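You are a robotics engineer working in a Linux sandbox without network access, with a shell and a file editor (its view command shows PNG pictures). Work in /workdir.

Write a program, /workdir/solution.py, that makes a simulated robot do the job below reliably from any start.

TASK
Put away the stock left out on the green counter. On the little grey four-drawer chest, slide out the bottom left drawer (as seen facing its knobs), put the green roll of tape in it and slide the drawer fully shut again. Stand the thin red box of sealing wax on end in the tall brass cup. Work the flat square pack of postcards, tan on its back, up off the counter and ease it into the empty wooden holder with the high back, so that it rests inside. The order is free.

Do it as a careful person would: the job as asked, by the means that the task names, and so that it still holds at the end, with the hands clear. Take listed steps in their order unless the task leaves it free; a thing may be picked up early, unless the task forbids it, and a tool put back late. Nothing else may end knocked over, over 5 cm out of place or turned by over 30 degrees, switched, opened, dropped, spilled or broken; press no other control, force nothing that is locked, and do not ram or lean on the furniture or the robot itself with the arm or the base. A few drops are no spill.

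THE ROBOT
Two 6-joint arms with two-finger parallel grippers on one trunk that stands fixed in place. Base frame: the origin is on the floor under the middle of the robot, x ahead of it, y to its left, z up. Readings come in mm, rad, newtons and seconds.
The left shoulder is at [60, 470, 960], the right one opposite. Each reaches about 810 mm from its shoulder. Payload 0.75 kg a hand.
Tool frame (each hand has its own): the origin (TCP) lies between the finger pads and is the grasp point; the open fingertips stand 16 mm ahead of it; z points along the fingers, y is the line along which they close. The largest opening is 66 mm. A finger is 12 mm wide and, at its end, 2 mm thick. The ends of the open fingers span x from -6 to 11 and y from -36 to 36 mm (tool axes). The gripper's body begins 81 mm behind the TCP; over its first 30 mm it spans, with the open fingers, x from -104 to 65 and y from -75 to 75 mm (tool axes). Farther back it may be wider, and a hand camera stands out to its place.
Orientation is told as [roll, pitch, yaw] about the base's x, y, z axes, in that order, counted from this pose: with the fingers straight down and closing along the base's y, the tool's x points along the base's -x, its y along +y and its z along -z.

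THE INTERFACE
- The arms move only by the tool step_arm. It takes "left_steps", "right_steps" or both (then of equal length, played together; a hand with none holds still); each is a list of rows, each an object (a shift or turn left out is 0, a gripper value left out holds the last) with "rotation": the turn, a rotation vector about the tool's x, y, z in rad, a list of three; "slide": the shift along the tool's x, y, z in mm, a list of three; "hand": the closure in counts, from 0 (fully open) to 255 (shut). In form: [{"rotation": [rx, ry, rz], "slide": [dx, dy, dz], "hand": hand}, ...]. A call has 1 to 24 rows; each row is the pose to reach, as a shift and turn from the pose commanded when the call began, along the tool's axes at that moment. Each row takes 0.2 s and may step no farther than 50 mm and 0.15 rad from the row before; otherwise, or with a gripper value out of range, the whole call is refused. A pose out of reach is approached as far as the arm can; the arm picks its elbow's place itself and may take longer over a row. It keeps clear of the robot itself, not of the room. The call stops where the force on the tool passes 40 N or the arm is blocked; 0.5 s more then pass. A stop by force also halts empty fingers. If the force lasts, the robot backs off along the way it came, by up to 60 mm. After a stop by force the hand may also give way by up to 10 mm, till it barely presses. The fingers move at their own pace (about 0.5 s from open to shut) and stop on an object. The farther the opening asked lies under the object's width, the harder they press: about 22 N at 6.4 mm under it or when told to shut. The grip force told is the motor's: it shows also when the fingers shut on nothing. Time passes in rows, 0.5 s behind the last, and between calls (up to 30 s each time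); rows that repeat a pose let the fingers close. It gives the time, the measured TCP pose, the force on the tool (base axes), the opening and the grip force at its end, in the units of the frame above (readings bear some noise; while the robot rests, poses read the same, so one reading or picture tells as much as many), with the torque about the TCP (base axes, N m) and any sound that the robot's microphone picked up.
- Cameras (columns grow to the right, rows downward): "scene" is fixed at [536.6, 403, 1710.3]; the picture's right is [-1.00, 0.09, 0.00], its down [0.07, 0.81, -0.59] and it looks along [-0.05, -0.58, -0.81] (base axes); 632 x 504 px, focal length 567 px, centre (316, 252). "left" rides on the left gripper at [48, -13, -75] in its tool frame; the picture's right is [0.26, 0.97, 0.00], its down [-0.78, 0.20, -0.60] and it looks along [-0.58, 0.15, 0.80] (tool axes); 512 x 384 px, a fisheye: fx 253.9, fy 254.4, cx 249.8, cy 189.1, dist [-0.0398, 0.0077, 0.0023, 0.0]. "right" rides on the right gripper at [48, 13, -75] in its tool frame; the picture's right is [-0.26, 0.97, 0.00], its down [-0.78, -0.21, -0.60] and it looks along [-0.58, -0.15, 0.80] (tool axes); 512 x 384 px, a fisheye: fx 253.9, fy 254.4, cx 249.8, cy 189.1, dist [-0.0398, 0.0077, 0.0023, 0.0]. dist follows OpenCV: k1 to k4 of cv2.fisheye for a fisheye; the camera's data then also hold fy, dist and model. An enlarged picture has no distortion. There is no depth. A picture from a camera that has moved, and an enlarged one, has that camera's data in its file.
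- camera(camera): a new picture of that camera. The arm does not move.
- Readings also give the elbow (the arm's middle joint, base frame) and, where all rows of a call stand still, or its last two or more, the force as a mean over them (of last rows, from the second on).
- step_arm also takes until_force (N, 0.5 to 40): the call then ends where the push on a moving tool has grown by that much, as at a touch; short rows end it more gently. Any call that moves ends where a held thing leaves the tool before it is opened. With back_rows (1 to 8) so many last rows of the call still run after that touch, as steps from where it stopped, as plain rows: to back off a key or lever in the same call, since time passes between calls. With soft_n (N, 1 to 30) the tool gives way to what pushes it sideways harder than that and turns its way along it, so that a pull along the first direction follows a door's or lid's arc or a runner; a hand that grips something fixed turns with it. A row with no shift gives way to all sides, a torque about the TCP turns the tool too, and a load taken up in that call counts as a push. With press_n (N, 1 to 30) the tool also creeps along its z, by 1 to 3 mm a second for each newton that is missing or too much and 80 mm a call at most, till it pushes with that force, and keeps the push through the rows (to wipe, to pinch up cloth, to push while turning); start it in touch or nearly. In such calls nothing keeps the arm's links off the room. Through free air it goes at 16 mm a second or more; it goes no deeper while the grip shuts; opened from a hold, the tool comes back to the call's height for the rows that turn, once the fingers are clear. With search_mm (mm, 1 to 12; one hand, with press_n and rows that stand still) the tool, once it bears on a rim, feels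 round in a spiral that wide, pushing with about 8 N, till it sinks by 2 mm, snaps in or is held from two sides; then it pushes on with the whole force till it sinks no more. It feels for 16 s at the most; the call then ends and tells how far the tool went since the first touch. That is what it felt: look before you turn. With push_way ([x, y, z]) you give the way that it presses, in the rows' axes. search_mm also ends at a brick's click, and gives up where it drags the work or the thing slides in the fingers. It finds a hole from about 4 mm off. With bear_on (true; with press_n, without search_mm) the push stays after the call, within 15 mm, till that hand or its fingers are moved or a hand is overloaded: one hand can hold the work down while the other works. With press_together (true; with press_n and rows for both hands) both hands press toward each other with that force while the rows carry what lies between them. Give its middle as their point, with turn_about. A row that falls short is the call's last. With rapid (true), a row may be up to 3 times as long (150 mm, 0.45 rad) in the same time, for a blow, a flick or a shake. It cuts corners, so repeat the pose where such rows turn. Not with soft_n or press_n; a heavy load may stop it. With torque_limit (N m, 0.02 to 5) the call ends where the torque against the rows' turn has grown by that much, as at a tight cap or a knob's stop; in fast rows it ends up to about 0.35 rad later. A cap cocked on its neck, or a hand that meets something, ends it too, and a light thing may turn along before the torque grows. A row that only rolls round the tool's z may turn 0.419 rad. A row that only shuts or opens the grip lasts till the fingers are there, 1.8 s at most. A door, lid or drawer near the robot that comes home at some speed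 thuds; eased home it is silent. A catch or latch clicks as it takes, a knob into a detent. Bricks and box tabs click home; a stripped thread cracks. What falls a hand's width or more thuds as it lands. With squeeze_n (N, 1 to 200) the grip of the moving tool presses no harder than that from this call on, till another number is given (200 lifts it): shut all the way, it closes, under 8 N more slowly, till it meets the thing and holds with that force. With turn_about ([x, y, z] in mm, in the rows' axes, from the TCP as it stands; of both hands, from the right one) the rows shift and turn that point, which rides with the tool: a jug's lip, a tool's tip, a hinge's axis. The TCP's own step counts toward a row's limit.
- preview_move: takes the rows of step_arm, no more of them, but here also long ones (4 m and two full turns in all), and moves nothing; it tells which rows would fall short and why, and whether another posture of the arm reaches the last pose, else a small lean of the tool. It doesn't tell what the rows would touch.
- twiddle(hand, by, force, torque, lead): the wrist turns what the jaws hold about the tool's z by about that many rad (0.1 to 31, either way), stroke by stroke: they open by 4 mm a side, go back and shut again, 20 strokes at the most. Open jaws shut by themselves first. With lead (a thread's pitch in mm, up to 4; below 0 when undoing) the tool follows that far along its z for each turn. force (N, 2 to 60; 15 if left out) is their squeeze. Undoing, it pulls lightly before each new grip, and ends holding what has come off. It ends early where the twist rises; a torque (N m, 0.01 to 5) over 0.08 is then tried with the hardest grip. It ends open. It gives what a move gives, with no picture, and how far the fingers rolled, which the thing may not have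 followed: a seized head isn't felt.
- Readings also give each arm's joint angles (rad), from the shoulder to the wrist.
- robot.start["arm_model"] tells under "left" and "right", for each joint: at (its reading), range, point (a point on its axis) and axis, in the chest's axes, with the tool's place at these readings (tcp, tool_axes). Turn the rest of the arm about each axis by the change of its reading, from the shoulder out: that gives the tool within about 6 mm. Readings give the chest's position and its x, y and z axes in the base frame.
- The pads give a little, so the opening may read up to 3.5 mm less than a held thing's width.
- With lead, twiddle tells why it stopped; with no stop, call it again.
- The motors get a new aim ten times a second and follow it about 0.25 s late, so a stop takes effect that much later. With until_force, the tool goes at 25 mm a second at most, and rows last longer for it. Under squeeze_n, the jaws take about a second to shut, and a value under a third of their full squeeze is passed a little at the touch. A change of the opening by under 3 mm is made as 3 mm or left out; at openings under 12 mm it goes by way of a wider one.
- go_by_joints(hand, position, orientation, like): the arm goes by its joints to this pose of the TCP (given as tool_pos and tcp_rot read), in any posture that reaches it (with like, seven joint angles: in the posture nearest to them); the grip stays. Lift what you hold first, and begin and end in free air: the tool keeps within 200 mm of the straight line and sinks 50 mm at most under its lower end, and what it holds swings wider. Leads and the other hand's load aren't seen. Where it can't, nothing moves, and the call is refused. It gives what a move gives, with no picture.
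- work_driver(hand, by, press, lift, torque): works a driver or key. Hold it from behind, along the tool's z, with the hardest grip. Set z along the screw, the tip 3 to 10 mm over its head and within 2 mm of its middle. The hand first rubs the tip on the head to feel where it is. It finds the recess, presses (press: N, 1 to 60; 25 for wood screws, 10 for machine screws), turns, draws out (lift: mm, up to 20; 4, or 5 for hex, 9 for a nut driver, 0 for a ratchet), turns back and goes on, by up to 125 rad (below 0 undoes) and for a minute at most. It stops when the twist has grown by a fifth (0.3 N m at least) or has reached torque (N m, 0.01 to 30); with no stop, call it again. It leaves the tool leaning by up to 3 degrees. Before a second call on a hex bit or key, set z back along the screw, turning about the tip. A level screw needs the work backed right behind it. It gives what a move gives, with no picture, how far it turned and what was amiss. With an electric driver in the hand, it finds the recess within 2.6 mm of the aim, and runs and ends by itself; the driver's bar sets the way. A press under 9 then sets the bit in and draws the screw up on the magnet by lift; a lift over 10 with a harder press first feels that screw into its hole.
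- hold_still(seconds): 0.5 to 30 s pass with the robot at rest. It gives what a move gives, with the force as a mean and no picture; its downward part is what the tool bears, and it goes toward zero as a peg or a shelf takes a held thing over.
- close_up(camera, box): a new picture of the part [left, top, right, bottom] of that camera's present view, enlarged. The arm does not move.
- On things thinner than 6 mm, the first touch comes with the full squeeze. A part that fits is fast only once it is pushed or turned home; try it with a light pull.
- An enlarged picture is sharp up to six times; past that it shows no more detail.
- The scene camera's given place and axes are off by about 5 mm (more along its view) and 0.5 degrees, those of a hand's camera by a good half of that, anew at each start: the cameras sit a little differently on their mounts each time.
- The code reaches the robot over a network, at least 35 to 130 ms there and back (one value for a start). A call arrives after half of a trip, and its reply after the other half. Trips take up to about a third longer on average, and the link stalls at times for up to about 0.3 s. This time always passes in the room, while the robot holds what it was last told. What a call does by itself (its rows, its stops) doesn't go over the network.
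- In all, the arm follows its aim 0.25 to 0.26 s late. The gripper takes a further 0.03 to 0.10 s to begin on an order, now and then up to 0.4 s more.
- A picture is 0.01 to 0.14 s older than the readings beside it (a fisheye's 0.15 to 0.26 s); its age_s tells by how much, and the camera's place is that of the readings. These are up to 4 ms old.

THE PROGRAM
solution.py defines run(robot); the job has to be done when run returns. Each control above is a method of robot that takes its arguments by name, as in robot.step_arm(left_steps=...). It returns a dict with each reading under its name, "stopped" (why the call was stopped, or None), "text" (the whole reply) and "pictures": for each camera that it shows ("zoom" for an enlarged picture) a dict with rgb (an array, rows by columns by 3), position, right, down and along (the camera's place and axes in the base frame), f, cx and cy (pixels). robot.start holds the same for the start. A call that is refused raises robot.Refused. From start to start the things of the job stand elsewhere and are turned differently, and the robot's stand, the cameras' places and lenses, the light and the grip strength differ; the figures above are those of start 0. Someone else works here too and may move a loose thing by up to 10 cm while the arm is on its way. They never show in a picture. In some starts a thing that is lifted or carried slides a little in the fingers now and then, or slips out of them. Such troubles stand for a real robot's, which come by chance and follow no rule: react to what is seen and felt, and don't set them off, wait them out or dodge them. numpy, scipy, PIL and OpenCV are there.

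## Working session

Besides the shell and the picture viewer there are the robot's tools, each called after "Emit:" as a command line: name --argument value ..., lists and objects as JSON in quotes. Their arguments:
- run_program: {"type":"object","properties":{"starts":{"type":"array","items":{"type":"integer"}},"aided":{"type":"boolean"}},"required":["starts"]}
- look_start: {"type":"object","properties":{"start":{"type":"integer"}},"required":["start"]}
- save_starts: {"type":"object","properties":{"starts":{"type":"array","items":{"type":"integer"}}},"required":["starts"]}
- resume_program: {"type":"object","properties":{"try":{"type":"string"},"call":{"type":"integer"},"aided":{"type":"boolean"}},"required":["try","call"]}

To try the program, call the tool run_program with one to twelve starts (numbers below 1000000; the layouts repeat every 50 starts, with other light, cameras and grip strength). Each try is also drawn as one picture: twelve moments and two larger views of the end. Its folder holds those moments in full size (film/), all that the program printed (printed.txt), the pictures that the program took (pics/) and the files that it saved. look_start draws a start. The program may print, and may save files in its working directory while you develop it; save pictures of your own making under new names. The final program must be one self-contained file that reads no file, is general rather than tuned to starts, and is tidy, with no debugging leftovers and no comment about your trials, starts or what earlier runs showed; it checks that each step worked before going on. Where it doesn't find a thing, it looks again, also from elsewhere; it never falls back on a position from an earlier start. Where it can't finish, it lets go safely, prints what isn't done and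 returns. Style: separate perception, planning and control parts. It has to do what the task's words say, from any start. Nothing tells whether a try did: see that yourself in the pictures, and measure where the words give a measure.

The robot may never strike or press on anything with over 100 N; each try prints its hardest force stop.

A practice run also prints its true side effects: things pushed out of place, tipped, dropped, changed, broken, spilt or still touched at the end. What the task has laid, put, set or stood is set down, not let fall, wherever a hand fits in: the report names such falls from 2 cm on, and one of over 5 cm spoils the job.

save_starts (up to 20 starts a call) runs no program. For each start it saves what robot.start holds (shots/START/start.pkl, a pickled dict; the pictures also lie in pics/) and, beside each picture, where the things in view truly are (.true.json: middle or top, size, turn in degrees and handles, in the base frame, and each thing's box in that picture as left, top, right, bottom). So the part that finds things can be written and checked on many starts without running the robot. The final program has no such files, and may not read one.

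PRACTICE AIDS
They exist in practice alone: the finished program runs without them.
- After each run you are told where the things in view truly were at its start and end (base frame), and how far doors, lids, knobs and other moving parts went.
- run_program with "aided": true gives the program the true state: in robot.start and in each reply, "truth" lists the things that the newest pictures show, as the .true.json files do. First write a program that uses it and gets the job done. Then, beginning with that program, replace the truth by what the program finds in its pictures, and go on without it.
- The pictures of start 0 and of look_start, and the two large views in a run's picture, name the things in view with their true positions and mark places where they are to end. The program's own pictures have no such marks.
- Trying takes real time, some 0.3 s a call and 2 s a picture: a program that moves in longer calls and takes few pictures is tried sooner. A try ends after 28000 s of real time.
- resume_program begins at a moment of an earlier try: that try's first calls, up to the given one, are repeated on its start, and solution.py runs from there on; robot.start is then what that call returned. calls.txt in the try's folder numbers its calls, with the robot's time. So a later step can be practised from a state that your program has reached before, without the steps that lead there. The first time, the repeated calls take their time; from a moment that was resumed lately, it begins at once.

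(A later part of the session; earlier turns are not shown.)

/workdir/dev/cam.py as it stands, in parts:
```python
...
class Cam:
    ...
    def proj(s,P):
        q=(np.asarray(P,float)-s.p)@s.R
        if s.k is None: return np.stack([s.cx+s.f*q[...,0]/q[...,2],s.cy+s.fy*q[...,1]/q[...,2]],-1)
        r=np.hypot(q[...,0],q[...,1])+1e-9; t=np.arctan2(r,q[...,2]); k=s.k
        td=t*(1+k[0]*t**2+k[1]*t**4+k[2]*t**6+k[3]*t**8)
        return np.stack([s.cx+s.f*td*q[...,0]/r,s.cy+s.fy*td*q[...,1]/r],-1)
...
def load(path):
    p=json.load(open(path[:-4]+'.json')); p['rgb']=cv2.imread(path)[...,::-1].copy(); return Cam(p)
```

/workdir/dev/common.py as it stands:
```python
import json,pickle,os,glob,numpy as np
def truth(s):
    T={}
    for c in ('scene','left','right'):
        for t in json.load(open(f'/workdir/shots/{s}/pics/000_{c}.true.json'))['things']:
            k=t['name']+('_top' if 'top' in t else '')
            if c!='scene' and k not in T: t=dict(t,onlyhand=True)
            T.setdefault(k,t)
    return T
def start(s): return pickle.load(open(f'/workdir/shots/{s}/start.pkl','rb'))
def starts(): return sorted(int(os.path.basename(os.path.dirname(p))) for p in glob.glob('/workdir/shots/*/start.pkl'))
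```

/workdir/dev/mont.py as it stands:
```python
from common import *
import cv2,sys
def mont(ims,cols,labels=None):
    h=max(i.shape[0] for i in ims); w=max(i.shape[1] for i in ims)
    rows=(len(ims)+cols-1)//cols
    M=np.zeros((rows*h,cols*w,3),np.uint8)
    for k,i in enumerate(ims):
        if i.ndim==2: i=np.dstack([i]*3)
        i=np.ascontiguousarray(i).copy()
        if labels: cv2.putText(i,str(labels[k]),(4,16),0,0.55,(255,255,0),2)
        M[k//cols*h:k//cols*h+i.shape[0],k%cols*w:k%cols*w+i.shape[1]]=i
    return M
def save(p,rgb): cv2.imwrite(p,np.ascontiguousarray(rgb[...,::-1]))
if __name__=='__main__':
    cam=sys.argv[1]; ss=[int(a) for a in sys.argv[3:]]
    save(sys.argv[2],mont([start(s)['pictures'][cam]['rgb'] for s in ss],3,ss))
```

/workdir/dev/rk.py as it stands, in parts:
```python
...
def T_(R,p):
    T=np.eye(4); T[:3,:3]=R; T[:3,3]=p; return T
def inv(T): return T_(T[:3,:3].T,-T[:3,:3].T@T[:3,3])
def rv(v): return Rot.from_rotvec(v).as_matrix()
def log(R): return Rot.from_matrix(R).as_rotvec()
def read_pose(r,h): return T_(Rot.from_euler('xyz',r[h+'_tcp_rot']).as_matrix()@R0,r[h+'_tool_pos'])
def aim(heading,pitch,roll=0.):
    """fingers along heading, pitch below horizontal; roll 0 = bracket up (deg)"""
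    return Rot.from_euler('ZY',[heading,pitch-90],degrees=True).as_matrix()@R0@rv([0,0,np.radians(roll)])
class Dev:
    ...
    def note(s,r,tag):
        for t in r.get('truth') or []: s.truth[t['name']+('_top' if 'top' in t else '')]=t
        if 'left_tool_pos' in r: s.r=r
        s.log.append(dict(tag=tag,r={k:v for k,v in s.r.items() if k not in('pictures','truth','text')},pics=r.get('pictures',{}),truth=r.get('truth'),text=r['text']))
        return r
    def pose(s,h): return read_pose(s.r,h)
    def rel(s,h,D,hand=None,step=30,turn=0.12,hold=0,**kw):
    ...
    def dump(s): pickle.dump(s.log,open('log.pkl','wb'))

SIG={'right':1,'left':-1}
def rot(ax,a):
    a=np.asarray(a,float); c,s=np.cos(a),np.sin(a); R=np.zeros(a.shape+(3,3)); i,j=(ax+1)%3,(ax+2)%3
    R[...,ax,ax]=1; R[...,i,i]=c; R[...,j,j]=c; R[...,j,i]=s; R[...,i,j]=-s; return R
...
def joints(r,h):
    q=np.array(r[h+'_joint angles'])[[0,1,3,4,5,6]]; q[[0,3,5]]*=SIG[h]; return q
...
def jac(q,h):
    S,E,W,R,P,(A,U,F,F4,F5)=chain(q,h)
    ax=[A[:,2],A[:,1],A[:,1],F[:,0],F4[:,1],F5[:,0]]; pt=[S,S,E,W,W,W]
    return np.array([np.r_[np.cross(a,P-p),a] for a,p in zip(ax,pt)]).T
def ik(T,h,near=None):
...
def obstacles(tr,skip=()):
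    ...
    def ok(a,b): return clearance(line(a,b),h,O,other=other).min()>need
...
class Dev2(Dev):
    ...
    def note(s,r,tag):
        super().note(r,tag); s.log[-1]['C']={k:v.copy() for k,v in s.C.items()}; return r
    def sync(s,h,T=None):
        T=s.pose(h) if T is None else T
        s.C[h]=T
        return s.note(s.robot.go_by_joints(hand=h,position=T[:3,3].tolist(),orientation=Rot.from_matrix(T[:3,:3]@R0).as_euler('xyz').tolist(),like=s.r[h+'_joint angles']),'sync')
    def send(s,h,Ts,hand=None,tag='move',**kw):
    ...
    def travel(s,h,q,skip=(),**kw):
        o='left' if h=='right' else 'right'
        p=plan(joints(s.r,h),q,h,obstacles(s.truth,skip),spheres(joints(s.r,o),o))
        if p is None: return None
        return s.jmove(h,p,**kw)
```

```bash
cd /workdir/dev; cat > /tmp/f.py <<'E'
import sys; sys.path.insert(0,'/workdir/dev')
from rk import *
np.set_printoptions(precision=1,suppress=True,linewidth=170)
for s in (8,14):
    L=pickle.load(open(f'../runs/006_start{s}/log.pkl','rb'))
    for h in SIG:
        E=[];Sg=[];Q=[];Tq=[]
        for i in range(4,len(L)):
            e=L[i]
            if e['tag']!='small' or np.allclose(e['C'][h],L[i-1]['C'][h]): continue
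            qc=ik(e['C'][h],h); q=joints(e['r'],h); E.append(qc-q); Sg.append(np.sign(qc-ik(L[i-1]['C'][h],h))); Q.append(q)
            Tq.append(jac(q,h).T@np.r_[np.array(e['r'][h+'_ft_force'])/1000,e['r'][h+'_wrist_torque']])
        E=np.array(E)*1000;Sg=np.array(Sg);Tq=np.array(Tq);Q=np.array(Q)
        print(s,h,'pos mean',np.array([E[Sg[:,j]>0,j].mean() for j in range(6)]),'sd',np.array([E[Sg[:,j]>0,j].std() for j in range(6)]),'neg',np.array([E[Sg[:,j]<0,j].mean() for j in range(6)]),np.array([E[Sg[:,j]<0,j].std() for j in range(6)]))
        if s==8 and h=='right':
            for k in range(0,20): print('   ',(Q[k]*57.3).round(),Sg[k].astype(int),E[k],Tq[k])
    n=0
    for i,e in enumerate(L):
        if e['tag'] in('creep','hold') and n<16 and s==8:
            h='right'; n+=1; qc=ik(e['C'][h],h); q=joints(e['r'],h)
            if n==1: q0=qc
            print(e['tag'],(qc-q0)*1000,(q-q0)*1000)
E
python3 /tmp/f.py
```

```text
8 right pos mean [  2.8 -11.7   6.9   1.7   2.8   8.8] sd [1.6 8.  6.7 5.4 4.  7.3] neg [ -3.  -37.1 -10.   -9.1  -7.9  -1.3] [1.6 8.2 7.7 8.1 5.2 5.9]
    [ 30.  -0. 123.  14.  22.  -8.] [-1 -1 -1  1  1  1] [ -4.9 -34.  -12.8  10.3   3.2  -3.1] [ 0.7  4.   3.7 -0.1  1.  -0.1]
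    [ 30.  -0. 123.   9.  18. -12.] [ 1  1  1 -1 -1 -1] [ 3.1 -9.   3.2  2.3 -8.8 -6.1] [-0.4 -1.2 -2.1  0.1 -0.7  0.1]
    [ 29.   1. 123.  15.  22. -18.] [-1  1 -1  1  1 -1] [ -0.9   0.  -12.8 -10.7   1.2  13.9] [ 1.3  0.2  4.2 -0.1  2.  -0.1]
    [ 30.   1. 123.  11.  18. -14.] [ 1 -1  1 -1 -1  1] [  6.1 -25.    5.2 -23.7  -8.8  25.9] [-0.7 -0.4 -3.5  0.1 -1.5  0.1]
    [ 41.  45.  30.   2. 112. -28.] [-1  1  1  1  1 -1] [ 0.2 -6.6 -2.   0.5  5.3 -2.8] [ 0.2 -2.6 -2.3 -0.  -1.2  0.1]
    [ 42.  45.  27.  -3. 109. -24.] [ 1 -1 -1 -1 -1  1] [  0.2 -35.6  12.   -0.5  -9.7   4.2] [-0.2 -2.2 -3.4 -0.1 -3.  -0.1]
    [ 43.  45.  26.  -7. 104. -28.] [ 1  1 -1 -1 -1 -1] [  3.2 -13.6  -1.   -5.5 -13.7  -2.8] [-1.   3.6  5.9  0.   5.9 -0. ]
    [ 42.  45.  26.  -3. 109. -24.] [-1 -1  1  1  1  1] [ -2.8 -38.6  27.    6.5  -9.7  11.2] [ 0.3 -2.  -3.1 -0.  -3.1  0. ]
    [49. 50. 30. -5. 98. 25.] [ 1  1  1 -1 -1 -1] [ 4.2 -2.3 -8.2 -6.7  1.4 -1.7] [ 0.1 -3.5 -2.7  0.  -1.1  0. ]
    [ 48.  50.  28.  -1. 102.  29.] [-1 -1 -1  1  1  1] [ -3.8 -27.3 -13.2   8.3   4.4   5.3] [ 0.1  4.7  5.2 -0.   3.7 -0. ]
    [49. 50. 27. -5. 97. 25.] [ 1 -1 -1 -1 -1 -1] [  4.2 -41.3 -22.2  -6.7   8.4   0.3] [ 0.1 -1.6 -4.7  0.  -5.4  0. ]
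    [ 48.  50.  28.  -1. 102.  29.] [-1  1  1  1  1  1] [ -3.8 -16.3   0.8   5.3   2.4   0.3] [ 0.3 -3.4 -3.2 -0.  -2.   0. ]
    [ 22.  25.  63.   5.  58. -22.] [ 1  1  1 -1 -1 -1] [  2.3 -10.    8.5  -0.1 -12.2  -5.8] [-0.4 -3.7 -3.5  0.1 -1.3  0.1]
    [ 21.  25.  63.  10.  61. -18.] [-1 -1 -1  1  1  1] [ -1.7 -34.  -21.5   4.9   9.8   6.2] [ 0.4  4.8  4.3 -0.3  1.5 -0.1]
    [ 22.  25.  61.   6.  58. -22.] [ 1  1 -1 -1 -1 -1] [  2.3  -9.  -18.5  -3.1  -7.2   2.2] [0.5 2.6 5.7 0.1 4.  0.1]
    [ 21.  25.  62.  10.  62. -18.] [-1 -1  1  1  1  1] [ -1.7 -34.    1.5   3.9   2.8   9.2] [-0.3 -1.  -5.   0.  -4.1 -0.1]
    [ 56.   8. 117. -49.  19.  67.] [-1 -1 -1 -1 -1  1] [ -4.4 -40.5 -10.6  -5.6  -9.8   3. ] [-0.3  3.6  2.9  0.3  0.8  0. ]
    [ 57.   8. 118. -45.  23.  62.] [ 1  1  1  1  1 -1] [  1.6 -15.5   9.4   6.4   0.2  -5. ] [ 0.2 -1.3 -2.5 -0.3 -1.  -0.1]
    [ 56.   9. 119. -48.  19.  65.] [-1  1  1 -1 -1  1] [ -2.4  -8.5  13.4 -29.6  -9.8  26. ] [ 0.7 -2.6 -3.1 -0.2 -0.8  0.1]
    [ 57.   9. 119. -45.  23.  62.] [ 1 -1 -1  1  1 -1] [  4.6 -33.5  -7.6  -0.6   9.2   2. ] [-0.4  3.3  3.6  0.3  0.7 -0.1]
8 left pos mean [ 2.6 -9.1  1.2  5.4  5.2  4.8] sd [1.9 5.8 7.  3.2 5.6 4.5] neg [ -2.6 -34.3 -12.8  -4.4  -5.4  -5.4] [1.7 6.5 6.3 3.7 4.  2.9]
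creep [0. 0. 0. 0. 0. 0.] [-1.2 13.3  4.2 -2.3 -0.4 -1.3]
creep [ 5.  5. -5. 10. 10. 10.] [ 1.8 15.3 11.2  7.7  1.6  3.7]
creep [ 10.  10. -10.  20.  20.  20.] [  7.8  27.3 -14.8  17.7  27.6  12.7]
creep [ 15.  15. -15.  30.  30.  30.] [12.8 29.3 -7.8 28.7 27.6 23.7]
creep [ 20.  20. -20.  40.  40.  40.] [ 17.8  39.3 -24.8  37.7  48.6  42.7]
creep [ 15.  15. -15.  30.  30.  30.] [ 17.8  39.3 -12.8  31.7  32.6  30.7]
creep [ 10.  10. -10.  20.  20.  20.] [14.8 37.3 10.2 19.7 11.6 23.7]
creep [ 5.  5. -5. 10. 10. 10.] [ 7.8 37.3  8.2 12.7  9.6 16.7]
creep [0. 0. 0. 0. 0. 0.] [ 1.8 37.3 -9.8  3.7  9.6 -3.3]
creep [ -5.  -5.   5. -10. -10. -10.] [ -1.2  37.3 -14.8  -8.3   6.6  -8.3]
creep [-10. -10.  10. -20. -20. -20.] [ -8.2  37.3  -3.8 -15.3  -9.4 -15.3]
creep [-15. -15.  15. -30. -30. -30.] [-13.2  36.3  11.2 -27.3 -26.4 -32.3]
creep [-20. -20.  20. -40. -40. -40.] [-17.2  29.3  24.2 -39.3 -38.4 -38.3]
creep [-25. -25.  25. -50. -50. -50.] [-22.2  25.3  27.2 -48.3 -45.4 -46.3]
creep [-30. -30.  30. -60. -60. -60.] [-29.2  25.3  24.2 -57.3 -45.4 -64.3]
hold [-30. -30.  30. -60. -60. -60.] [-29.2  25.3  18.2 -57.3 -45.4 -64.3]
14 right pos mean [ 2.  -7.4  4.7  1.5  4.7  6.3] sd [4.3 6.5 6.5 5.4 5.1 9.3] neg [ -3.7 -31.  -13.1 -10.8 -10.3  -1.6] [3.5 7.1 9.1 6.9 5.3 6.4]
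14 left pos mean [ 3.4 -9.   3.1  7.3  2.7  3.8] sd [2.8 5.5 8.1 6.9 4.8 5.5] neg [ -1.8 -33.2 -10.9  -2.8  -8.2  -8.4] [2.9 5.3 5.8 4.3 5.5 5.7]
```

```bash
cd /workdir; cat > solution.py <<'E'
import sys; sys.path.insert(0,'/workdir/dev')
from rk import *
def run(robot):
    d=Dev2(robot); h='right'; out=open('out.txt','w')
    np.set_printoptions(precision=1,suppress=True,linewidth=170)
    def pr(*a): print(*a,file=out)
    try:
        for a in SIG: d.sync(a)
        d.travel('left',ik(T_(aim(-20,80),[230,330,1100]),'left'))
        q=ik(T_(aim(15,45),[520,-40,960]),h); d.travel(h,q)
        def watch(n,tag):
            qc=ik(d.C[h],h); T=d.C[h]
            pr(tag,d.r['clock'],(joints(d.r,h)-qc)*1000,d.pose(h)[:3,3]-T[:3,3])
            z=[]
            for k in range(n):
                p=robot.camera(camera=h)['pictures'][h]; z.append(p['position']-(T@[48,13,-75,1])[:3])
            if n: pr('  cam dz',np.array(z)[:,2])
            for k in range(3):
                d.note(robot.hold_still(seconds=0.5),'hold'); pr('    ',d.r['clock'],(joints(d.r,h)-qc)*1000,d.pose(h)[:3,3]-T[:3,3])
        watch(10,'travel')
        T0=d.C[h].copy()
        for rows in (1,6):
            for dz in (10,-10,3,-3):
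                A=d.C[h].copy(); Ts=[]
                for k in range(1,rows+1):
                    T=A.copy(); T[2,3]+=dz*k/rows; Ts.append(T)
                d.send(h,Ts); watch(10 if dz==10 else 0,f'rows {rows} dz {dz}')
        for ax in range(3):
            pr('axis',ax)
            for k in list(range(2,13,2))+list(range(10,-13,-2))+list(range(-10,1,2)):
                T=T0.copy(); T[ax,3]+=k; d.send(h,[T]*3)
                pr(k,(joints(d.r,h)-ik(T,h))*1000,d.pose(h)[:3,3]-T0[:3,3])
    finally: d.dump(); out.close()
E
```

```text
(no output)
```

Emit:
run_program --starts '[8]' --aided true

```text
start 8: the program ran to its end; ended at 130 s after 141 calls; force stops 0; side effects: none; picture: runs/007_start8/film.png
truly, at the start (base frame, mm): third small drawer middle [647.0, -32.0, 888.0], slid to 0.0 (shut 0.0, open 50.0); washi tape roll middle [473.0, 156.0, 867.0], turned -156.0 degrees; third small drawer tray top [647.0, -32.0, 868.0], turned -90.0 degrees; sealing wax box middle [445.0, 97.0, 883.0], turned -88.0 degrees; postcard pack middle [362.0, -209.0, 863.0], turned -90.0 degrees; postcard box top [575.0, -220.0, 865.0], turned -1.0 degrees; brass cup middle [575.0, 146.0, 910.0], turned -40.0 degrees; cash key middle [551.0, 347.0, 965.0], slid to -0.0 (shut 0.0, open 3.0); postcard box middle [575.0, -220.0, 901.0], turned -1.0 degrees; second small drawer middle [647.0, -108.0, 953.0], slid to 0.0 (shut 0.0, open 50.0); three key middle [551.0, 392.0, 965.0], slid to -0.0 (shut 0.0, open 3.0); add key middle [593.0, 347.0, 965.0], slid to -0.0 (shut 0.0, open 3.0); first small drawer middle [647.0, -32.0, 953.0], slid to 0.0 (shut 0.0, open 50.0); small drawer chest middle [650.0, -70.0, 927.0], turned -90.0 degrees
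truly, at the end (base frame, mm): third small drawer middle [647.0, -32.0, 888.0], slid to 0.0 (shut 0.0, open 50.0); washi tape roll middle [473.0, 156.0, 867.0], turned -156.0 degrees; third small drawer tray top [647.0, -32.0, 868.0], turned -90.0 degrees; sealing wax box middle [445.0, 97.0, 883.0], turned -88.0 degrees; brass cup top [575.0, 146.0, 864.0], turned -40.0 degrees; postcard pack middle [362.0, -209.0, 863.0], turned -90.0 degrees; postcard box top [575.0, -220.0, 865.0], turned -1.0 degrees; first small drawer middle [647.0, -32.0, 953.0], slid to 0.0 (shut 0.0, open 50.0); small drawer chest middle [650.0, -70.0, 927.0], turned -90.0 degrees; second small drawer middle [647.0, -108.0, 953.0], slid to 0.0 (shut 0.0, open 50.0); fourth small drawer middle [647.0, -108.0, 888.0], slid to 0.0 (shut 0.0, open 50.0); postcard box middle [575.0, -220.0, 901.0], turned -1.0 degrees; brass cup middle [575.0, 146.0, 910.0], turned -40.0 degrees; ball of twine middle [810.0, -140.0, 895.0], turned -90.0 degrees; spray bottle middle [780.0, -250.0, 995.0], turned 0.0 degrees; spray bottle trigger middle [743.0, -250.0, 1085.0], turned to -0.0 degrees (shut 0.0, open 20.0)
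truly, parts that move: third small drawer slides from 0 (shut) to 50 (open) mm: 0 at the start, 0 to 0 on the way, 0 at the end; cash key slides from 0 (shut) to 3 (open) mm: -0 at the start, -0 to -0 on the way, -0 at the end; second small drawer slides from 0 (shut) to 50 (open) mm: 0 at the start, 0 to 0 on the way, 0 at the end; three key slides from 0 (shut) to 3 (open) mm: -0 at the start, -0 to -0 on the way, -0 at the end; add key slides from 0 (shut) to 3 (open) mm: -0 at the start, -0 to -0 on the way, -0 at the end; first small drawer slides from 0 (shut) to 50 (open) mm: 0 at the start, 0 to 0 on the way, 0 at the end; zero key slides from 0 (shut) to 3 (open) mm: -0 at the start, -0 to -0 on the way, -0 at the end; two key slides from 0 (shut) to 3 (open) mm: -0 at the start, -0 to -0 on the way, -0 at the end
```

```bash
cd /workdir; tr -s ' ' < runs/007_start8/out.txt
```

```text
travel 6.7 [ 0.4 2.5 1. 11.7 10.4 -5.9] [-2.1 -0.8 -2.9]
 cam dz [-2.6 -2.8 -3.1 -3.2 -3.2 -3.2 -3.2 -3.3 -3.3 -3.3]
 8.3 [ 0.4 2.5 4. 4.7 3.4 -5.9] [-1.5 -1. -3.7]
 9.3 [ 0.4 2.5 4. 4.7 3.4 -5.9] [-1.5 -1.2 -4.2]
 10.4 [ 0.4 2.5 6. 4.7 1.4 -5.9] [-1.6 -1.1 -4.8]
rows 1 dz 10 11.1 [ 0.4 13.3 17.8 0.5 -4.8 -1.1] [ -2.4 -2.2 -14.4]
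 cam dz [-13. -12.9 -12.9 -12.9 -12.9 -12.9 -12.9 -12.9 -12.8 -12.8]
 12.7 [ 0.4 13.3 15.8 1.5 -4.8 -1.1] [ -2.2 -2. -14. ]
 13.8 [ 0.4 13.3 14.8 1.5 -4.8 -1.1] [ -2.1 -1.9 -13.7]
 14.8 [ 0.4 13.3 14.8 1.5 -4.8 -1.1] [ -1.9 -1.8 -13.5]
rows 1 dz -10 15.6 [ 0.4 4.5 6. 4.7 1.4 -3.9] [-1.1 -1.4 -5.1]
 16.7 [-1.6 4.5 8. 3.7 -0.6 -1.9] [-1.7 -1.6 -6.3]
 17.8 [-1.6 4.5 10. 3.7 -0.6 -1.9] [-1.7 -1.7 -6.8]
 18.8 [-1.6 4.5 10. 3.7 -0.6 -1.9] [-1.8 -2. -7.2]
rows 1 dz 3 19.6 [-1.6 9.2 15.5 -0.6 -5.2 1.3] [ -2. -2.5 -10.7]
 20.6 [-1.6 9.2 15.5 -0.6 -3.2 1.3] [ -1.9 -2.4 -10.6]
 21.7 [-1.6 9.2 13.5 -0.6 -3.2 1.3] [ -1.9 -2.3 -10.5]
 22.7 [-1.6 9.2 13.5 -0.6 -3.2 1.3] [ -1.8 -2.2 -10.4]
rows 1 dz -3 23.5 [-1.6 6.5 8. 4.7 3.4 -3.9] [-1.8 -2.2 -7.4]
 24.5 [-1.6 6.5 8. 4.7 3.4 -3.9] [-1.8 -2.2 -7.7]
 25.6 [-1.6 6.5 8. 4.7 3.4 -3.9] [-1.7 -2.1 -8. ]
 26.7 [-1.6 8.5 8. 4.7 1.4 -3.9] [-1.7 -2.1 -8.2]
rows 6 dz 10 28.4 [-1.6 17.3 15.8 -1.5 -4.8 1.9] [ -1.8 -2.2 -16.4]
 cam dz [-14.9 -14.9 -14.8 -14.8 -14.8 -14.8 -14.8 -14.8 -14.7 -14.7]
 30.0 [-1.6 17.3 14.8 -1.5 -4.8 1.9] [ -1.6 -2. -15.9]
 31.1 [-1.6 17.3 14.8 -1.5 -4.8 1.9] [ -1.5 -1.9 -15.5]
 32.1 [-1.6 17.3 12.8 -1.5 -4.8 1.9] [ -1.4 -1.8 -15.3]
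rows 6 dz -10 33.9 [ 0.4 8.5 1. 3.7 3.4 -1.9] [-0.9 -1. -6.1]
 34.9 [ 0.4 8.5 1. 3.7 3.4 -1.9] [-1. -1.1 -6.6]
 36.0 [ 0.4 9.5 3. 3.7 3.4 -1.9] [-1.2 -1.2 -6.9]
 37.0 [ 0.4 9.5 3. 3.7 3.4 -1.9] [-1.3 -1.3 -7.3]
rows 6 dz 3 38.8 [ 0.4 12.2 8.5 -0.6 -3.2 1.3] [ -1.1 -1.1 -10.8]
 39.9 [ 0.4 12.2 8.5 -0.6 -3.2 1.3] [ -1.1 -1.2 -11. ]
 40.9 [ 0.4 12.2 8.5 -0.6 -3.2 1.3] [ -1.1 -1.2 -11.1]
 41.9 [ 0.4 12.2 8.5 -0.6 -3.2 1.3] [ -1.1 -1.3 -11.2]
rows 6 dz -3 43.7 [ 0.4 11.5 3. 4.7 3.4 -3.9] [-1.2 -1.4 -8.3]
 44.8 [ 0.4 11.5 3. 4.7 3.4 -3.9] [-1.2 -1.3 -8.5]
 45.8 [ 0.4 11.5 3. 3.7 3.4 -1.9] [-1.2 -1.4 -8.7]
 46.8 [ 0.4 11.5 4. 3.7 3.4 -1.9] [-1.4 -1.2 -8.9]
axis 0
2 [ 3.4 6.7 12.3 -0.4 2.3 4.6] [-1.4 -1.2 -9. ]
4 [ 3.5 5.9 17.7 -1.5 1.1 4.2] [ 0.3 -2.1 -10.3]
6 [ 2.4 6.1 16.3 -1.6 -0.1 1.8] [ 2.4 -1.6 -9.8]
8 [ 2.4 6.2 17.9 -0.7 -1.4 1.4] [ 5.1 -2.2 -10. ]
10 [ 1.4 8.3 13.6 0.2 -2.7 3. ] [ 6.9 -1.1 -10.1]
12 [ 2.3 8.3 15.4 0. -3.1 2.7] [ 8.7 -0.7 -10.5]
10 [-0.6 13.3 5.6 4.2 -1.7 -4. ] [ 8.8 -0.8 -10.4]
8 [-3.6 18.2 -2.1 4.3 -0.4 -2.6] [ 8.6 -1.1 -10.9]
6 [-2.6 23.1 2.3 3.4 0.9 -0.2] [ 6.1 -2.2 -15.6]
4 [-2.5 27.9 -1.3 3.5 2.1 -2.8] [ 4.1 -1. -16.9]
2 [-3.6 32.7 -2.7 4.6 3.3 -4.4] [ 2.6 -1.8 -19.8]
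0 [-2.6 37.5 1. 3.7 3.4 -1.9] [ -0.1 -1.9 -23.6]
-2 [-2.6 41.2 -4.2 5.7 4.4 -3.5] [ -1.9 -1.5 -25. ]
-4 [-1.7 45.8 1.7 2.7 1.4 -0. ] [ -4.7 -2. -29.3]
-6 [-1.8 50.4 2.6 3.7 0.3 -0.5] [ -6.3 -2.1 -31.5]
-8 [-2.8 49. -0.3 5.7 1.1 -4. ] [ -7.8 -2.4 -30.8]
-10 [-2.9 46.5 4.8 2.6 1.9 0.5] [-10.8 -2.5 -30.5]
-12 [-2.1 48. 2. 2.6 1.7 -1. ] [-12.7 -2.3 -30.1]
-10 [ 1.1 41.5 9.8 -1.4 0.9 5.5] [-12.8 -2.3 -29.8]
-8 [ 2.2 37. 17.7 -3.3 0.1 5. ] [-12.2 -2.7 -29.4]
-6 [ 3.2 32.4 14.6 -0.3 -0.7 0.5] [ -9.8 -1.6 -25.5]
-4 [ 1.3 27.8 14.7 0.7 -1.6 -0. ] [ -7.5 -1.5 -22.2]
-2 [ 2.4 23.2 13.8 0.7 -2.6 1.5] [ -5.3 -1.2 -19. ]
0 [ 2.4 18.5 17. -0.3 -3.6 3.1] [ -3.1 -2. -17.4]
axis 1
2 [-0.1 12.7 18.1 0.3 -5.5 2.1] [ -2. -0.9 -14. ]
4 [-2.5 6.9 16.4 -1. -5.5 1.1] [ -0.9 0.2 -10.3]
6 [-3. 5. 21.7 -2.4 -6.5 2.2] [-1.2 1.8 -9.9]
8 [-4.4 7. 16.2 -0.8 -6.5 0.4] [ -0.3 4.1 -10.2]
10 [-2.9 10. 12.8 -0.2 -4.6 -0.4] [ 0. 6.8 -10.5]
12 [-3.3 8. 16.5 -1.6 -5.8 0.8] [ 0. 8.3 -10.7]
10 [-0.9 15. 5.8 -0.2 -0.6 -0.4] [ -0.1 8.4 -10.8]
8 [ 1.6 21. 2.2 1.2 0.5 0.4] [ -1.2 7.8 -13.5]
6 [ 4. 26. 1.7 2.6 0.5 1.2] [ -2.1 6.4 -17.1]
4 [ 2.5 31.9 -1.6 2. 1.5 0.1] [ -1.5 4.2 -19.6]
2 [ 1.9 37.7 -0.9 3.3 3.5 -0.9] [ -1.5 1.8 -23. ]
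0 [ 0.4 43.5 -3. 4.7 3.4 -1.9] [ -1.4 -0.3 -26.3]
-2 [ 2.9 47.2 -4. 5. 4.3 -2.9] [ -1.9 -1.2 -28.3]
-4 [ 2.4 52.8 -4.9 6.2 6.1 -3.8] [ -1.6 -3.7 -31.1]
-6 [ 1. 51.4 -2.6 5.5 1.9 -3.6] [ -1.7 -5.7 -31.2]
-8 [ 1.5 48. 1.7 2.7 1.7 -2.4] [ -2.2 -8.1 -30.4]
-10 [ 3.1 51.5 -3.9 4. 4.4 -3.1] [ -1.8 -9.7 -30.7]
-12 [ 1.7 50. -1.4 5.2 2.1 -1.8] [ -1.9 -12.3 -30.5]
-10 [-0.9 43.5 8.1 4. -2.6 -1.1] [ -1.9 -12.3 -30.2]
-8 [-3.5 38. 15.7 2.7 -5.3 -0.4] [ -1.4 -11.9 -29.3]
-6 [-4. 32.4 16.4 1.5 -5.1 0.4] [ -1.3 -10.4 -26. ]
-4 [-3.6 26.8 16.1 0.2 -5.9 -0.8] [ -1. -7.8 -22. ]
-2 [-2.1 21.2 15. -1. -5.7 0.1] [ -1.2 -5.5 -18.6]
0 [-1.6 15.5 20. -2.3 -7.6 1.1] [ -1.9 -3.6 -16.8]
axis 2
2 [-1.6 17.3 16.7 0.2 -5. 2.9] [ -1.9 -3. -14.7]
4 [-1.6 19.1 15.4 -2.3 -5.4 3.7] [ -1.5 -2.7 -12.9]
6 [-1.6 20.9 17.1 -3.7 -6.9 6.4] [ -1.7 -3. -12.9]
8 [-1.6 22.6 18.9 -3.1 -6.3 4.2] [ -1.8 -3.1 -12.8]
10 [-1.6 24.3 15.8 -3.5 -4.8 3.9] [ -1.7 -2.7 -11. ]
12 [-1.6 26. 19.8 -2.9 -6.4 6.5] [ -1.9 -2.8 -10.8]
10 [-1.6 24.3 14.8 0.5 -1.8 1.9] [ -2. -2.7 -10.8]
8 [-1.6 22.6 10.9 3.9 0.7 -2.8] [ -1.9 -2.5 -10.5]
6 [ 0.4 20.9 7.1 3.3 0.1 -1.6] [-1.4 -1.8 -9.8]
4 [ 0.4 19.1 3.4 4.7 2.6 -3.3] [-1.2 -1.4 -9.6]
2 [ 0.4 17.3 0.7 5.2 2. -3.1] [-0.9 -0.9 -9. ]
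0 [-1.6 15.5 4. 3.7 -0.6 -1.9] [ -0.9 -1.3 -11.2]
-2 [-1.6 13.6 2.4 5.2 1.8 -3.8] [ -0.8 -1.2 -11.3]
-4 [-1.6 11.6 0.9 4.8 1.1 -3.6] [ -0.6 -0.9 -11.7]
-6 [-1.6 9.7 -2.5 7.4 4.4 -6.5] [ -0.4 -0.4 -12. ]
-8 [-1.6 8.7 4.1 4. 1.6 -0.4] [ -0.9 -1.1 -15. ]
-10 [-1.6 6.7 0.7 3.7 3.9 -0.3] [ -0.6 -1. -15.4]
-12 [ 0.4 4.6 3.4 4.4 3.1 -2.3] [ -1. -1.4 -16.7]
-10 [ 0.4 6.7 6.7 0.7 -1.1 2.7] [ -1.1 -1.4 -17.1]
-8 [ 0.4 10.7 10.1 -1. -4.4 4.6] [ -1.4 -1.5 -17.4]
-6 [ 0.4 12.7 11.5 0.4 -4.6 0.5] [ -1.9 -1.9 -18. ]
-4 [ 0.4 14.6 12.9 -0.2 -3.9 2.4] [ -2. -2.1 -17.7]
-2 [ 0.4 16.6 11.4 1.2 -3.2 0.2] [ -1.9 -1.6 -16.8]
0 [ 0.4 18.5 11. -0.3 -2.6 1.1] [ -1.8 -2.1 -15.8]
```

```bash
cd /workdir
cd dev; cat > trk.py <<'E'
import numpy as np, cv2, itertools
from rk import *
from cam import Cam
class Shape:
    def __init__(s): s.lines=[]; s.rings=[]; s.walls=[]; s.boxes=[]; s.tubes=[]; s.balls=[]
    def line(s,*P,w=1.):
        for a,b in zip(P,P[1:]): s.lines.append((np.array(a,float),np.array(b,float),w))
    def rect(s,x0,x1,y0,y1,z,w=1.): s.line((x0,y0,z),(x1,y0,z),(x1,y1,z),(x0,y1,z),(x0,y0,z),w=w)
    def block(s,lo,hi):
        s.boxes.append((np.array(lo,float),np.array(hi,float)))
        for z in (lo[2],hi[2]): s.rect(lo[0],hi[0],lo[1],hi[1],z)
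        for x in (lo[0],hi[0]):
            for y in (lo[1],hi[1]): s.line((x,y,lo[2]),(x,y,hi[2]))
    def sample(s,eye,step):
        P=[];D=[]
        for a,b,w in s.lines:
            L=np.linalg.norm(b-a); n=max(1,int(L/step)); t=(np.arange(n)+.5)/n
            P.append(a+(b-a)*t[:,None]); D.append(np.tile((b-a)/L,(n,1)))
        for r,z in s.rings:
            a=np.linspace(0,2*np.pi,max(12,int(6.3*r/step)),endpoint=False)
            P.append(np.c_[r*np.cos(a),r*np.sin(a),z+0*a]); D.append(np.c_[-np.sin(a),np.cos(a),0*a])
        for r,z0,z1 in s.walls:
            d=np.hypot(*eye[:2])
            if d>r:
                n=max(1,int((z1-z0)/step)); z=z0+(z1-z0)*(np.arange(n)+.5)/n
                for a in np.arctan2(eye[1],eye[0])+np.array([1,-1])*np.arccos(r/d):
                    P.append(np.c_[r*np.cos(a)+0*z,r*np.sin(a)+0*z,z]); D.append(np.tile([0,0,1.],(n,1)))
        for c,r in s.balls:
            v=eye-c; v/=np.linalg.norm(v); e=np.cross(v,[0,0,1.]); e/=np.linalg.norm(e); f=np.cross(v,e)
            a=np.linspace(0,2*np.pi,10,endpoint=False)[:,None]
            P.append(c+r*(e*np.cos(a)+f*np.sin(a))); D.append(f*np.cos(a)-e*np.sin(a))
        return np.concatenate(P),np.concatenate(D)
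    def hides(s,P,eye):
        d=eye-P; d=np.where(np.abs(d)<1e-6,1e-6,d); hid=np.zeros(len(P),bool)
        for lo,hi in s.boxes:
            a=(lo+.4-P)/d; b=(hi-.4-P)/d
            hid|=np.maximum(np.minimum(a,b).max(1),0)<np.minimum(np.maximum(a,b).min(1),1)
        for r,z0,z1 in s.tubes:
            A=(d[:,:2]**2).sum(1); B=(P[:,:2]*d[:,:2]).sum(1); disc=B*B-A*((P[:,:2]**2).sum(1)-r*r)
            for sg in (1,-1):
                t=(-B+sg*np.sqrt(np.maximum(disc,0)))/A; z=P[:,2]+t*d[:,2]
                hid|=(disc>0)&(t>0)&(t<1)&(z>z0)&(z<z1-.3)
        return hid
def shapes():
    S={k:Shape() for k in ('chest','holder','pack','wax','cup','tape','counter')}
    S['chest'].block((-36,-78,0),(36,78,135))
    S['chest'].balls=[(np.array([-46.8,y,z]),5.8) for y in (-38,38) for z in (34.5,100)]
    S['pack'].block((-52.5,-50,0),(52.5,50,7)); S['wax'].block((-7,-54,0),(7,54,46))
    h=S['holder']; h.rect(-62.5,62.5,-52.5,52.5,0); h.rect(-62.5,62.5,48.5,52.5,82.5)
    h.line((-62.5,48.5,30),(-62.5,-52.5,30),(62.5,-52.5,30),(62.5,48.5,30))
    for x in (-62.5,62.5): h.line((x,-52.5,0),(x,-52.5,30)); h.line((x,52.5,0),(x,52.5,82.5)); h.line((x,48.5,30),(x,48.5,82.5))
    h.boxes=[(np.array(a,float),np.array(b,float)) for a,b in (((-62.5,-52.5,0),(62.5,52.5,30)),((-62.5,48.5,0),(62.5,52.5,82.5)))]
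    c=S['cup']; c.rings=[(43,0),(42.5,100)]; c.walls=[(43,0,100)]; c.tubes=[(41.5,0,100)]
    t=S['tape']; t.rings=[(21.6,0),(21.6,15),(14.6,15)]; t.walls=[(21.6,0,15)]; t.tubes=[(21,0,15),(15.2,0,15)]
    S['counter'].line((0,700,0),(0,-580,0),(550,-580,0),(550,370,0))
    return S
SH=shapes()
FINGER=np.array([(x,u,z) for xs,us,z in (((-6,11),(0,3),16),((-17,21),(0,19),-20),((-31,33),(0,28),-52),((-24,26),(0,27),-81)) for x in xs for u in us],float)
def finger_mask(cam,Ttool,gap,grow=5):
    m=np.zeros(cam.rgb.shape[:2],np.uint8); t=np.linspace(0,1,8)[:,None,None,None]
    for sd in (1,-1):
        P=FINGER*[1,sd,1]+[0,sd*gap/2,0]
        for k in range(0,12,4):
            Q=P[k:k+8]; Q=(Q[None,:,None]*t+Q[None,None]*(1-t)).reshape(-1,3)
            u=cam.proj(Q@Ttool[:3,:3].T+Ttool[:3,3])
            cv2.fillConvexPoly(m,cv2.convexHull(np.clip(u,-2000,2000).astype(np.int32)),1)
    if cam.k is not None:
        y,x=np.mgrid[:m.shape[0],:m.shape[1]]; m[np.hypot(x-cam.cx,y-cam.cy)>255]=1
    m[:2]=m[-2:]=1; m[:,:2]=m[:,-2:]=1
    return cv2.dilate(m,np.ones((2*grow+1,)*2,np.uint8))>0
def channels(rgb):
    g=np.log(rgb.astype(np.float32)+15)
    return np.dstack([g.mean(2),2.0*(g[...,0]-g[...,1]),1.0*(g[...,2]-(g[...,0]+g[...,1])/2)])
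def edge_maps(ch,spread):
    ch=cv2.GaussianBlur(ch,(0,0),0.9); gx=cv2.Sobel(ch,cv2.CV_32F,1,0)/8; gy=cv2.Sobel(ch,cv2.CV_32F,0,1)/8
    xx,xy,yy=(gx*gx).sum(2),(gx*gy).sum(2),(gy*gy).sum(2); ang=.5*np.arctan2(2*xy,xx-yy); mag=np.sqrt((xx+yy+np.hypot(xx-yy,2*xy))/2)
    y,x=np.mgrid[:mag.shape[0],:mag.shape[1]].astype(np.float32); c,s=np.cos(ang),np.sin(ang)
    e=(mag>=cv2.remap(mag,x+c,y+s,1))&(mag>=cv2.remap(mag,x-c,y-s,1))&(mag>0.03); M=[]
    for k in range(12):
        d=cv2.distanceTransform((~(e&(np.cos(2*(ang-k*np.pi/12))>np.cos(2*0.25)))).astype(np.uint8),cv2.DIST_L2,3)
        m=np.exp(-.5*(d/spread)**2); M.append(m-cv2.blur(m,(41,41)))
    return np.array(M)
def moved(cam,D):
    c=Cam.__new__(Cam); c.__dict__.update(cam.__dict__); c.p=cam.p+cam.R@D[:3]; c.R=cam.R@rv(D[3:]); return c
def visible(cam,mask,poses):
    out=[]
    for k,T in poses.items():
        Ti=inv(T); eye=Ti[:3,:3]@cam.p+Ti[:3,3]
        P,D=SH[k].sample(eye,max(2,np.linalg.norm(eye)/cam.f*5)*(3 if k=='counter' else 1)); P=P@T[:3,:3].T+T[:3,3]; D=D@T[:3,:3].T
        u=cam.proj(P); ok=(u>=0).all(1)&(u<np.array(mask.shape[::-1])-1).all(1)&((P-cam.p)@cam.R[:,2]>5)
        ok[ok]=~mask[u[ok,1].astype(int),u[ok,0].astype(int)]
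        for j,U in poses.items():
            Ui=inv(U); ok&=~SH[j].hides(P@Ui[:3,:3].T+Ui[:3,3],Ui[:3,:3]@cam.p+Ui[:3,3])
        out.append((P[ok],D[ok],np.full(ok.sum(),k)))
    return [np.concatenate(a) for a in zip(*out)]
def normals(cam,P,D):
    u=cam.proj(P); t=cam.proj(P+D*.5)-u; t/=np.linalg.norm(t,axis=-1,keepdims=True)+1e-9
    return u,np.stack([-t[...,1],t[...,0]],-1)
def profiles(ch,u,n,L):
    s=np.arange(-L-3,L+3.01,.5); t=n[:,::-1]*[1,-1]; acc=0
    for o in (-1.5,0,1.5):
        g=(u+o*t)[:,None]+s[None,:,None]*n[:,None]; g=g.astype(np.float32)
        acc=acc+cv2.remap(ch,g[...,0],g[...,1],cv2.INTER_LINEAR,borderMode=cv2.BORDER_REPLICATE)/3
    k=np.arange(-4,5)*.5; k=k*np.exp(-.5*(k/.7)**2); k/=(k*np.arange(-4,5)*.5).sum()
    m=np.linalg.norm(cv2.filter2D(acc,-1,k[None].astype(np.float32)),axis=2)
    a,b,c=m[:,5:-7],m[:,6:-6],m[:,7:-5]; pk=(b>a)&(b>=c)
    return s[6:-6]+.25*(a-c)/np.minimum(a-2*b+c,-1e-9)*pk,np.where(pk,b,0)
def refine(cam0,ch,mask,poses,d0,sig,reach=(8,5,3,2)):
    d=d0.copy()
    for L in reach:
        cam=moved(cam0,d); P,D,K=visible(cam,mask,poses)
        if len(P)<10: return d,0,None,None
        u,n=normals(cam,P,D); off,st=profiles(ch,u,n,L+2); q=st**2/(st**2+.04**2)
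        J=np.stack([((moved(cam0,d+e).proj(P)-u)*n).sum(1)/e.sum() for e in np.diag([.1]*3+[1e-3]*3)],1)
        x=np.zeros(6)
        for sg in np.geomspace(L/2,max(L/4,.7),4):
            r=off-(J@x)[:,None]; p=q*np.exp(-.5*(r/sg)**2); i=p.argmax(1); a=np.arange(len(P)); w=p[a,i]/(p[a,i]+.15)/1.5**2
            H=J.T@(J*w[:,None])+np.diag(sig**-2.); x=np.linalg.solve(H,J.T@(w*off[a,i])-d/sig**2)
        d=d+x
    return d,p[a,i],H,K
def locate(cam,mask,poses,sig=np.array([12,12,12,.08,.08,.08])):
    ch=channels(cam.rgb); M=edge_maps(ch,3.5); P,D,K=visible(cam,mask&False,poses); P=P[::2];D=D[::2]
    g=np.radians(np.arange(-9,9.1,1.2)); G=np.array(list(itertools.product(g,g,g[::1][2:-2]))); u,n=normals(cam,P,D)
    b=np.round(np.arctan2(n[:,1],n[:,0])/np.pi*12).astype(int)%12
    J=np.stack([(moved(cam,e).proj(P)-u)/1e-3 for e in np.eye(6)[3:]*1e-3],-1)
    U=np.round(u+np.einsum('pij,gj->gpi',J,G)).astype(int); M[:,mask]=0
    sc=M[b,np.clip(U[...,1],0,mask.shape[0]-1),np.clip(U[...,0],0,mask.shape[1]-1)].sum(1); best=None
    for k in range(4):
        i=sc.argmax(); r=refine(cam,ch,mask,poses,np.r_[0,0,0,G[i]],sig); sc[np.abs(G-G[i]).max(1)<.03]=-1e9
        if best is None or np.sum(r[1])>np.sum(best[1]): best=r
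    return best
NAMES={'chest':('small drawer chest',90),'holder':('postcard box',0),'pack':('postcard pack',90),'wax':('sealing wax box',0),'cup':('brass cup',0),'tape':('washi tape roll',0)}
def true_poses(tr,ch0=None):
    P={}
    for k,(n,a) in NAMES.items():
        t=tr.get(n) or tr.get(n+'_top')
        if t: c=t.get('centre',t.get('top')); P[k]=T_(rot(2,np.radians(t['yaw']+a)),[c[0],c[1],860])
    pk=ch0 if ch0 is not None else P['pack'][:3,3]+[288,139,0]
    P['counter']=T_(np.eye(3),[pk[0]-320,pk[1],860]); return P
def draw(cam,mask,poses,sc=1):
    im=cv2.resize(cam.rgb,None,fx=sc,fy=sc,interpolation=cv2.INTER_CUBIC); P,D,K=visible(cam,mask,poses)
    for u in (cam.proj(P)+.5)*sc-.5: cv2.circle(im,tuple(np.round(u).astype(int)),1 if sc>1 else 0,(255,0,255),-1)
    for c in cv2.findContours(mask.astype(np.uint8),cv2.RETR_LIST,cv2.CHAIN_APPROX_SIMPLE)[0]: cv2.polylines(im,[(c*sc).astype(np.int32)],True,(0,160,255),1)
    return im
E
cat > /tmp/t.py <<'E'
import sys; sys.path.insert(0,'/workdir/dev')
from trk import *
from mont import *
import time
np.set_printoptions(precision=1,suppress=True,linewidth=170)
out=[]
for s in (8,14):
    L=pickle.load(open(f'/workdir/runs/006_start{s}/log.pkl','rb')); tr={}; ims=[]; ch0=truth(s)['small drawer chest']['centre']
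    tr.update(truth(s))
    for i,e in enumerate(L):
        for t in e['truth'] or []: tr[t['name']+('_top' if 'top' in t else '')]=t
        if e['tag']!='cal': continue
        h=list(e['pics'])[0]; cam=Cam(e['pics'][h]); Tt=read_pose(e['r'],h); mask=finger_mask(cam,Tt,66); poses=true_poses(tr,ch0)
        d,p,H,K=locate(cam,mask,poses); c=moved(cam,d)
        out.append(dict(s=s,i=i,h=h,q=joints(e['r'],h),qc=ik(e['C'][h],h),cam=T_(cam.R,cam.p),true=T_(c.R,c.p),score=np.mean(p),n=len(p),H=H))
        if len(out)%9==0: ims.append(draw(c,mask,poses))
    if s==8: save('/tmp/a.png',mont(ims[:9],3))
pickle.dump(out,open('/tmp/cal.pkl','wb'))
print(np.array([o['score'] for o in out])*100)
E
time python3 /tmp/t.py
```

```text
[71.5 66.6 65.8 67.9 62.2 64.2 61.8 65.  63.1 72.3 78.9 73.7 59.4 71.6 75.  71.9 71.8 58.3 61.2 56.5 63.2 64.8 64.9 62.8 64.4 65.7 68.9 66.2 64.5 71.3 72.1 71.8 49.1
 57.4 57.1 55.5 65.9 65.9 67.3 68.2 64.7 65.  64.  63.7 67.3 66.  61.8 55.5 63.6 64.2 64.5 65.7 61.1 60.4 61.1 58.6 64.3 67.6 66.9 68.8 68.5 60.3 60.4 62.  62.8 66.9
 67.3 67.9 65.5 62.6 62.8 58.8 69.6 62.9 62.1 61.6 65.1 67.2 67.5 67.1 67.4 68.5 69.  71.1 65.3 60.  58.6 60.1 60.2 51.4 52.2 52.  53.7 54.9 54.4 55.6 50.8 59.5 56.8
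 58.3 64.7 59.8 61.5 60.9 66.9 59.  62.4 48.2 66.  46.3 47.2 57.8 60.8 59.7 55.8 57.  62.7 61.9 61.6 63.  53.4 54.6 49.9 54.9 55.1 65.9 66.  65.8 61.7 66.1 65.1 66.
 59.9 50.2 50.8 50.3 53.7 53.4 42.6 54.9 54.4 53.9 55.  42.1 62.7 55.  55.2 54.9 55.2 50.  50.2 49.2 50.9 53.3 46.8 50.9 49.  58.6 58.7 60.2 52.3 52.1 54.7 55.3 56.5
 53.5 56.8 52.9 50.4 53.6 53.5 54.  50.5 50.2 51.7 49.7]
real	0m39.968s
user	0m34.241s
sys	0m2.120s
```

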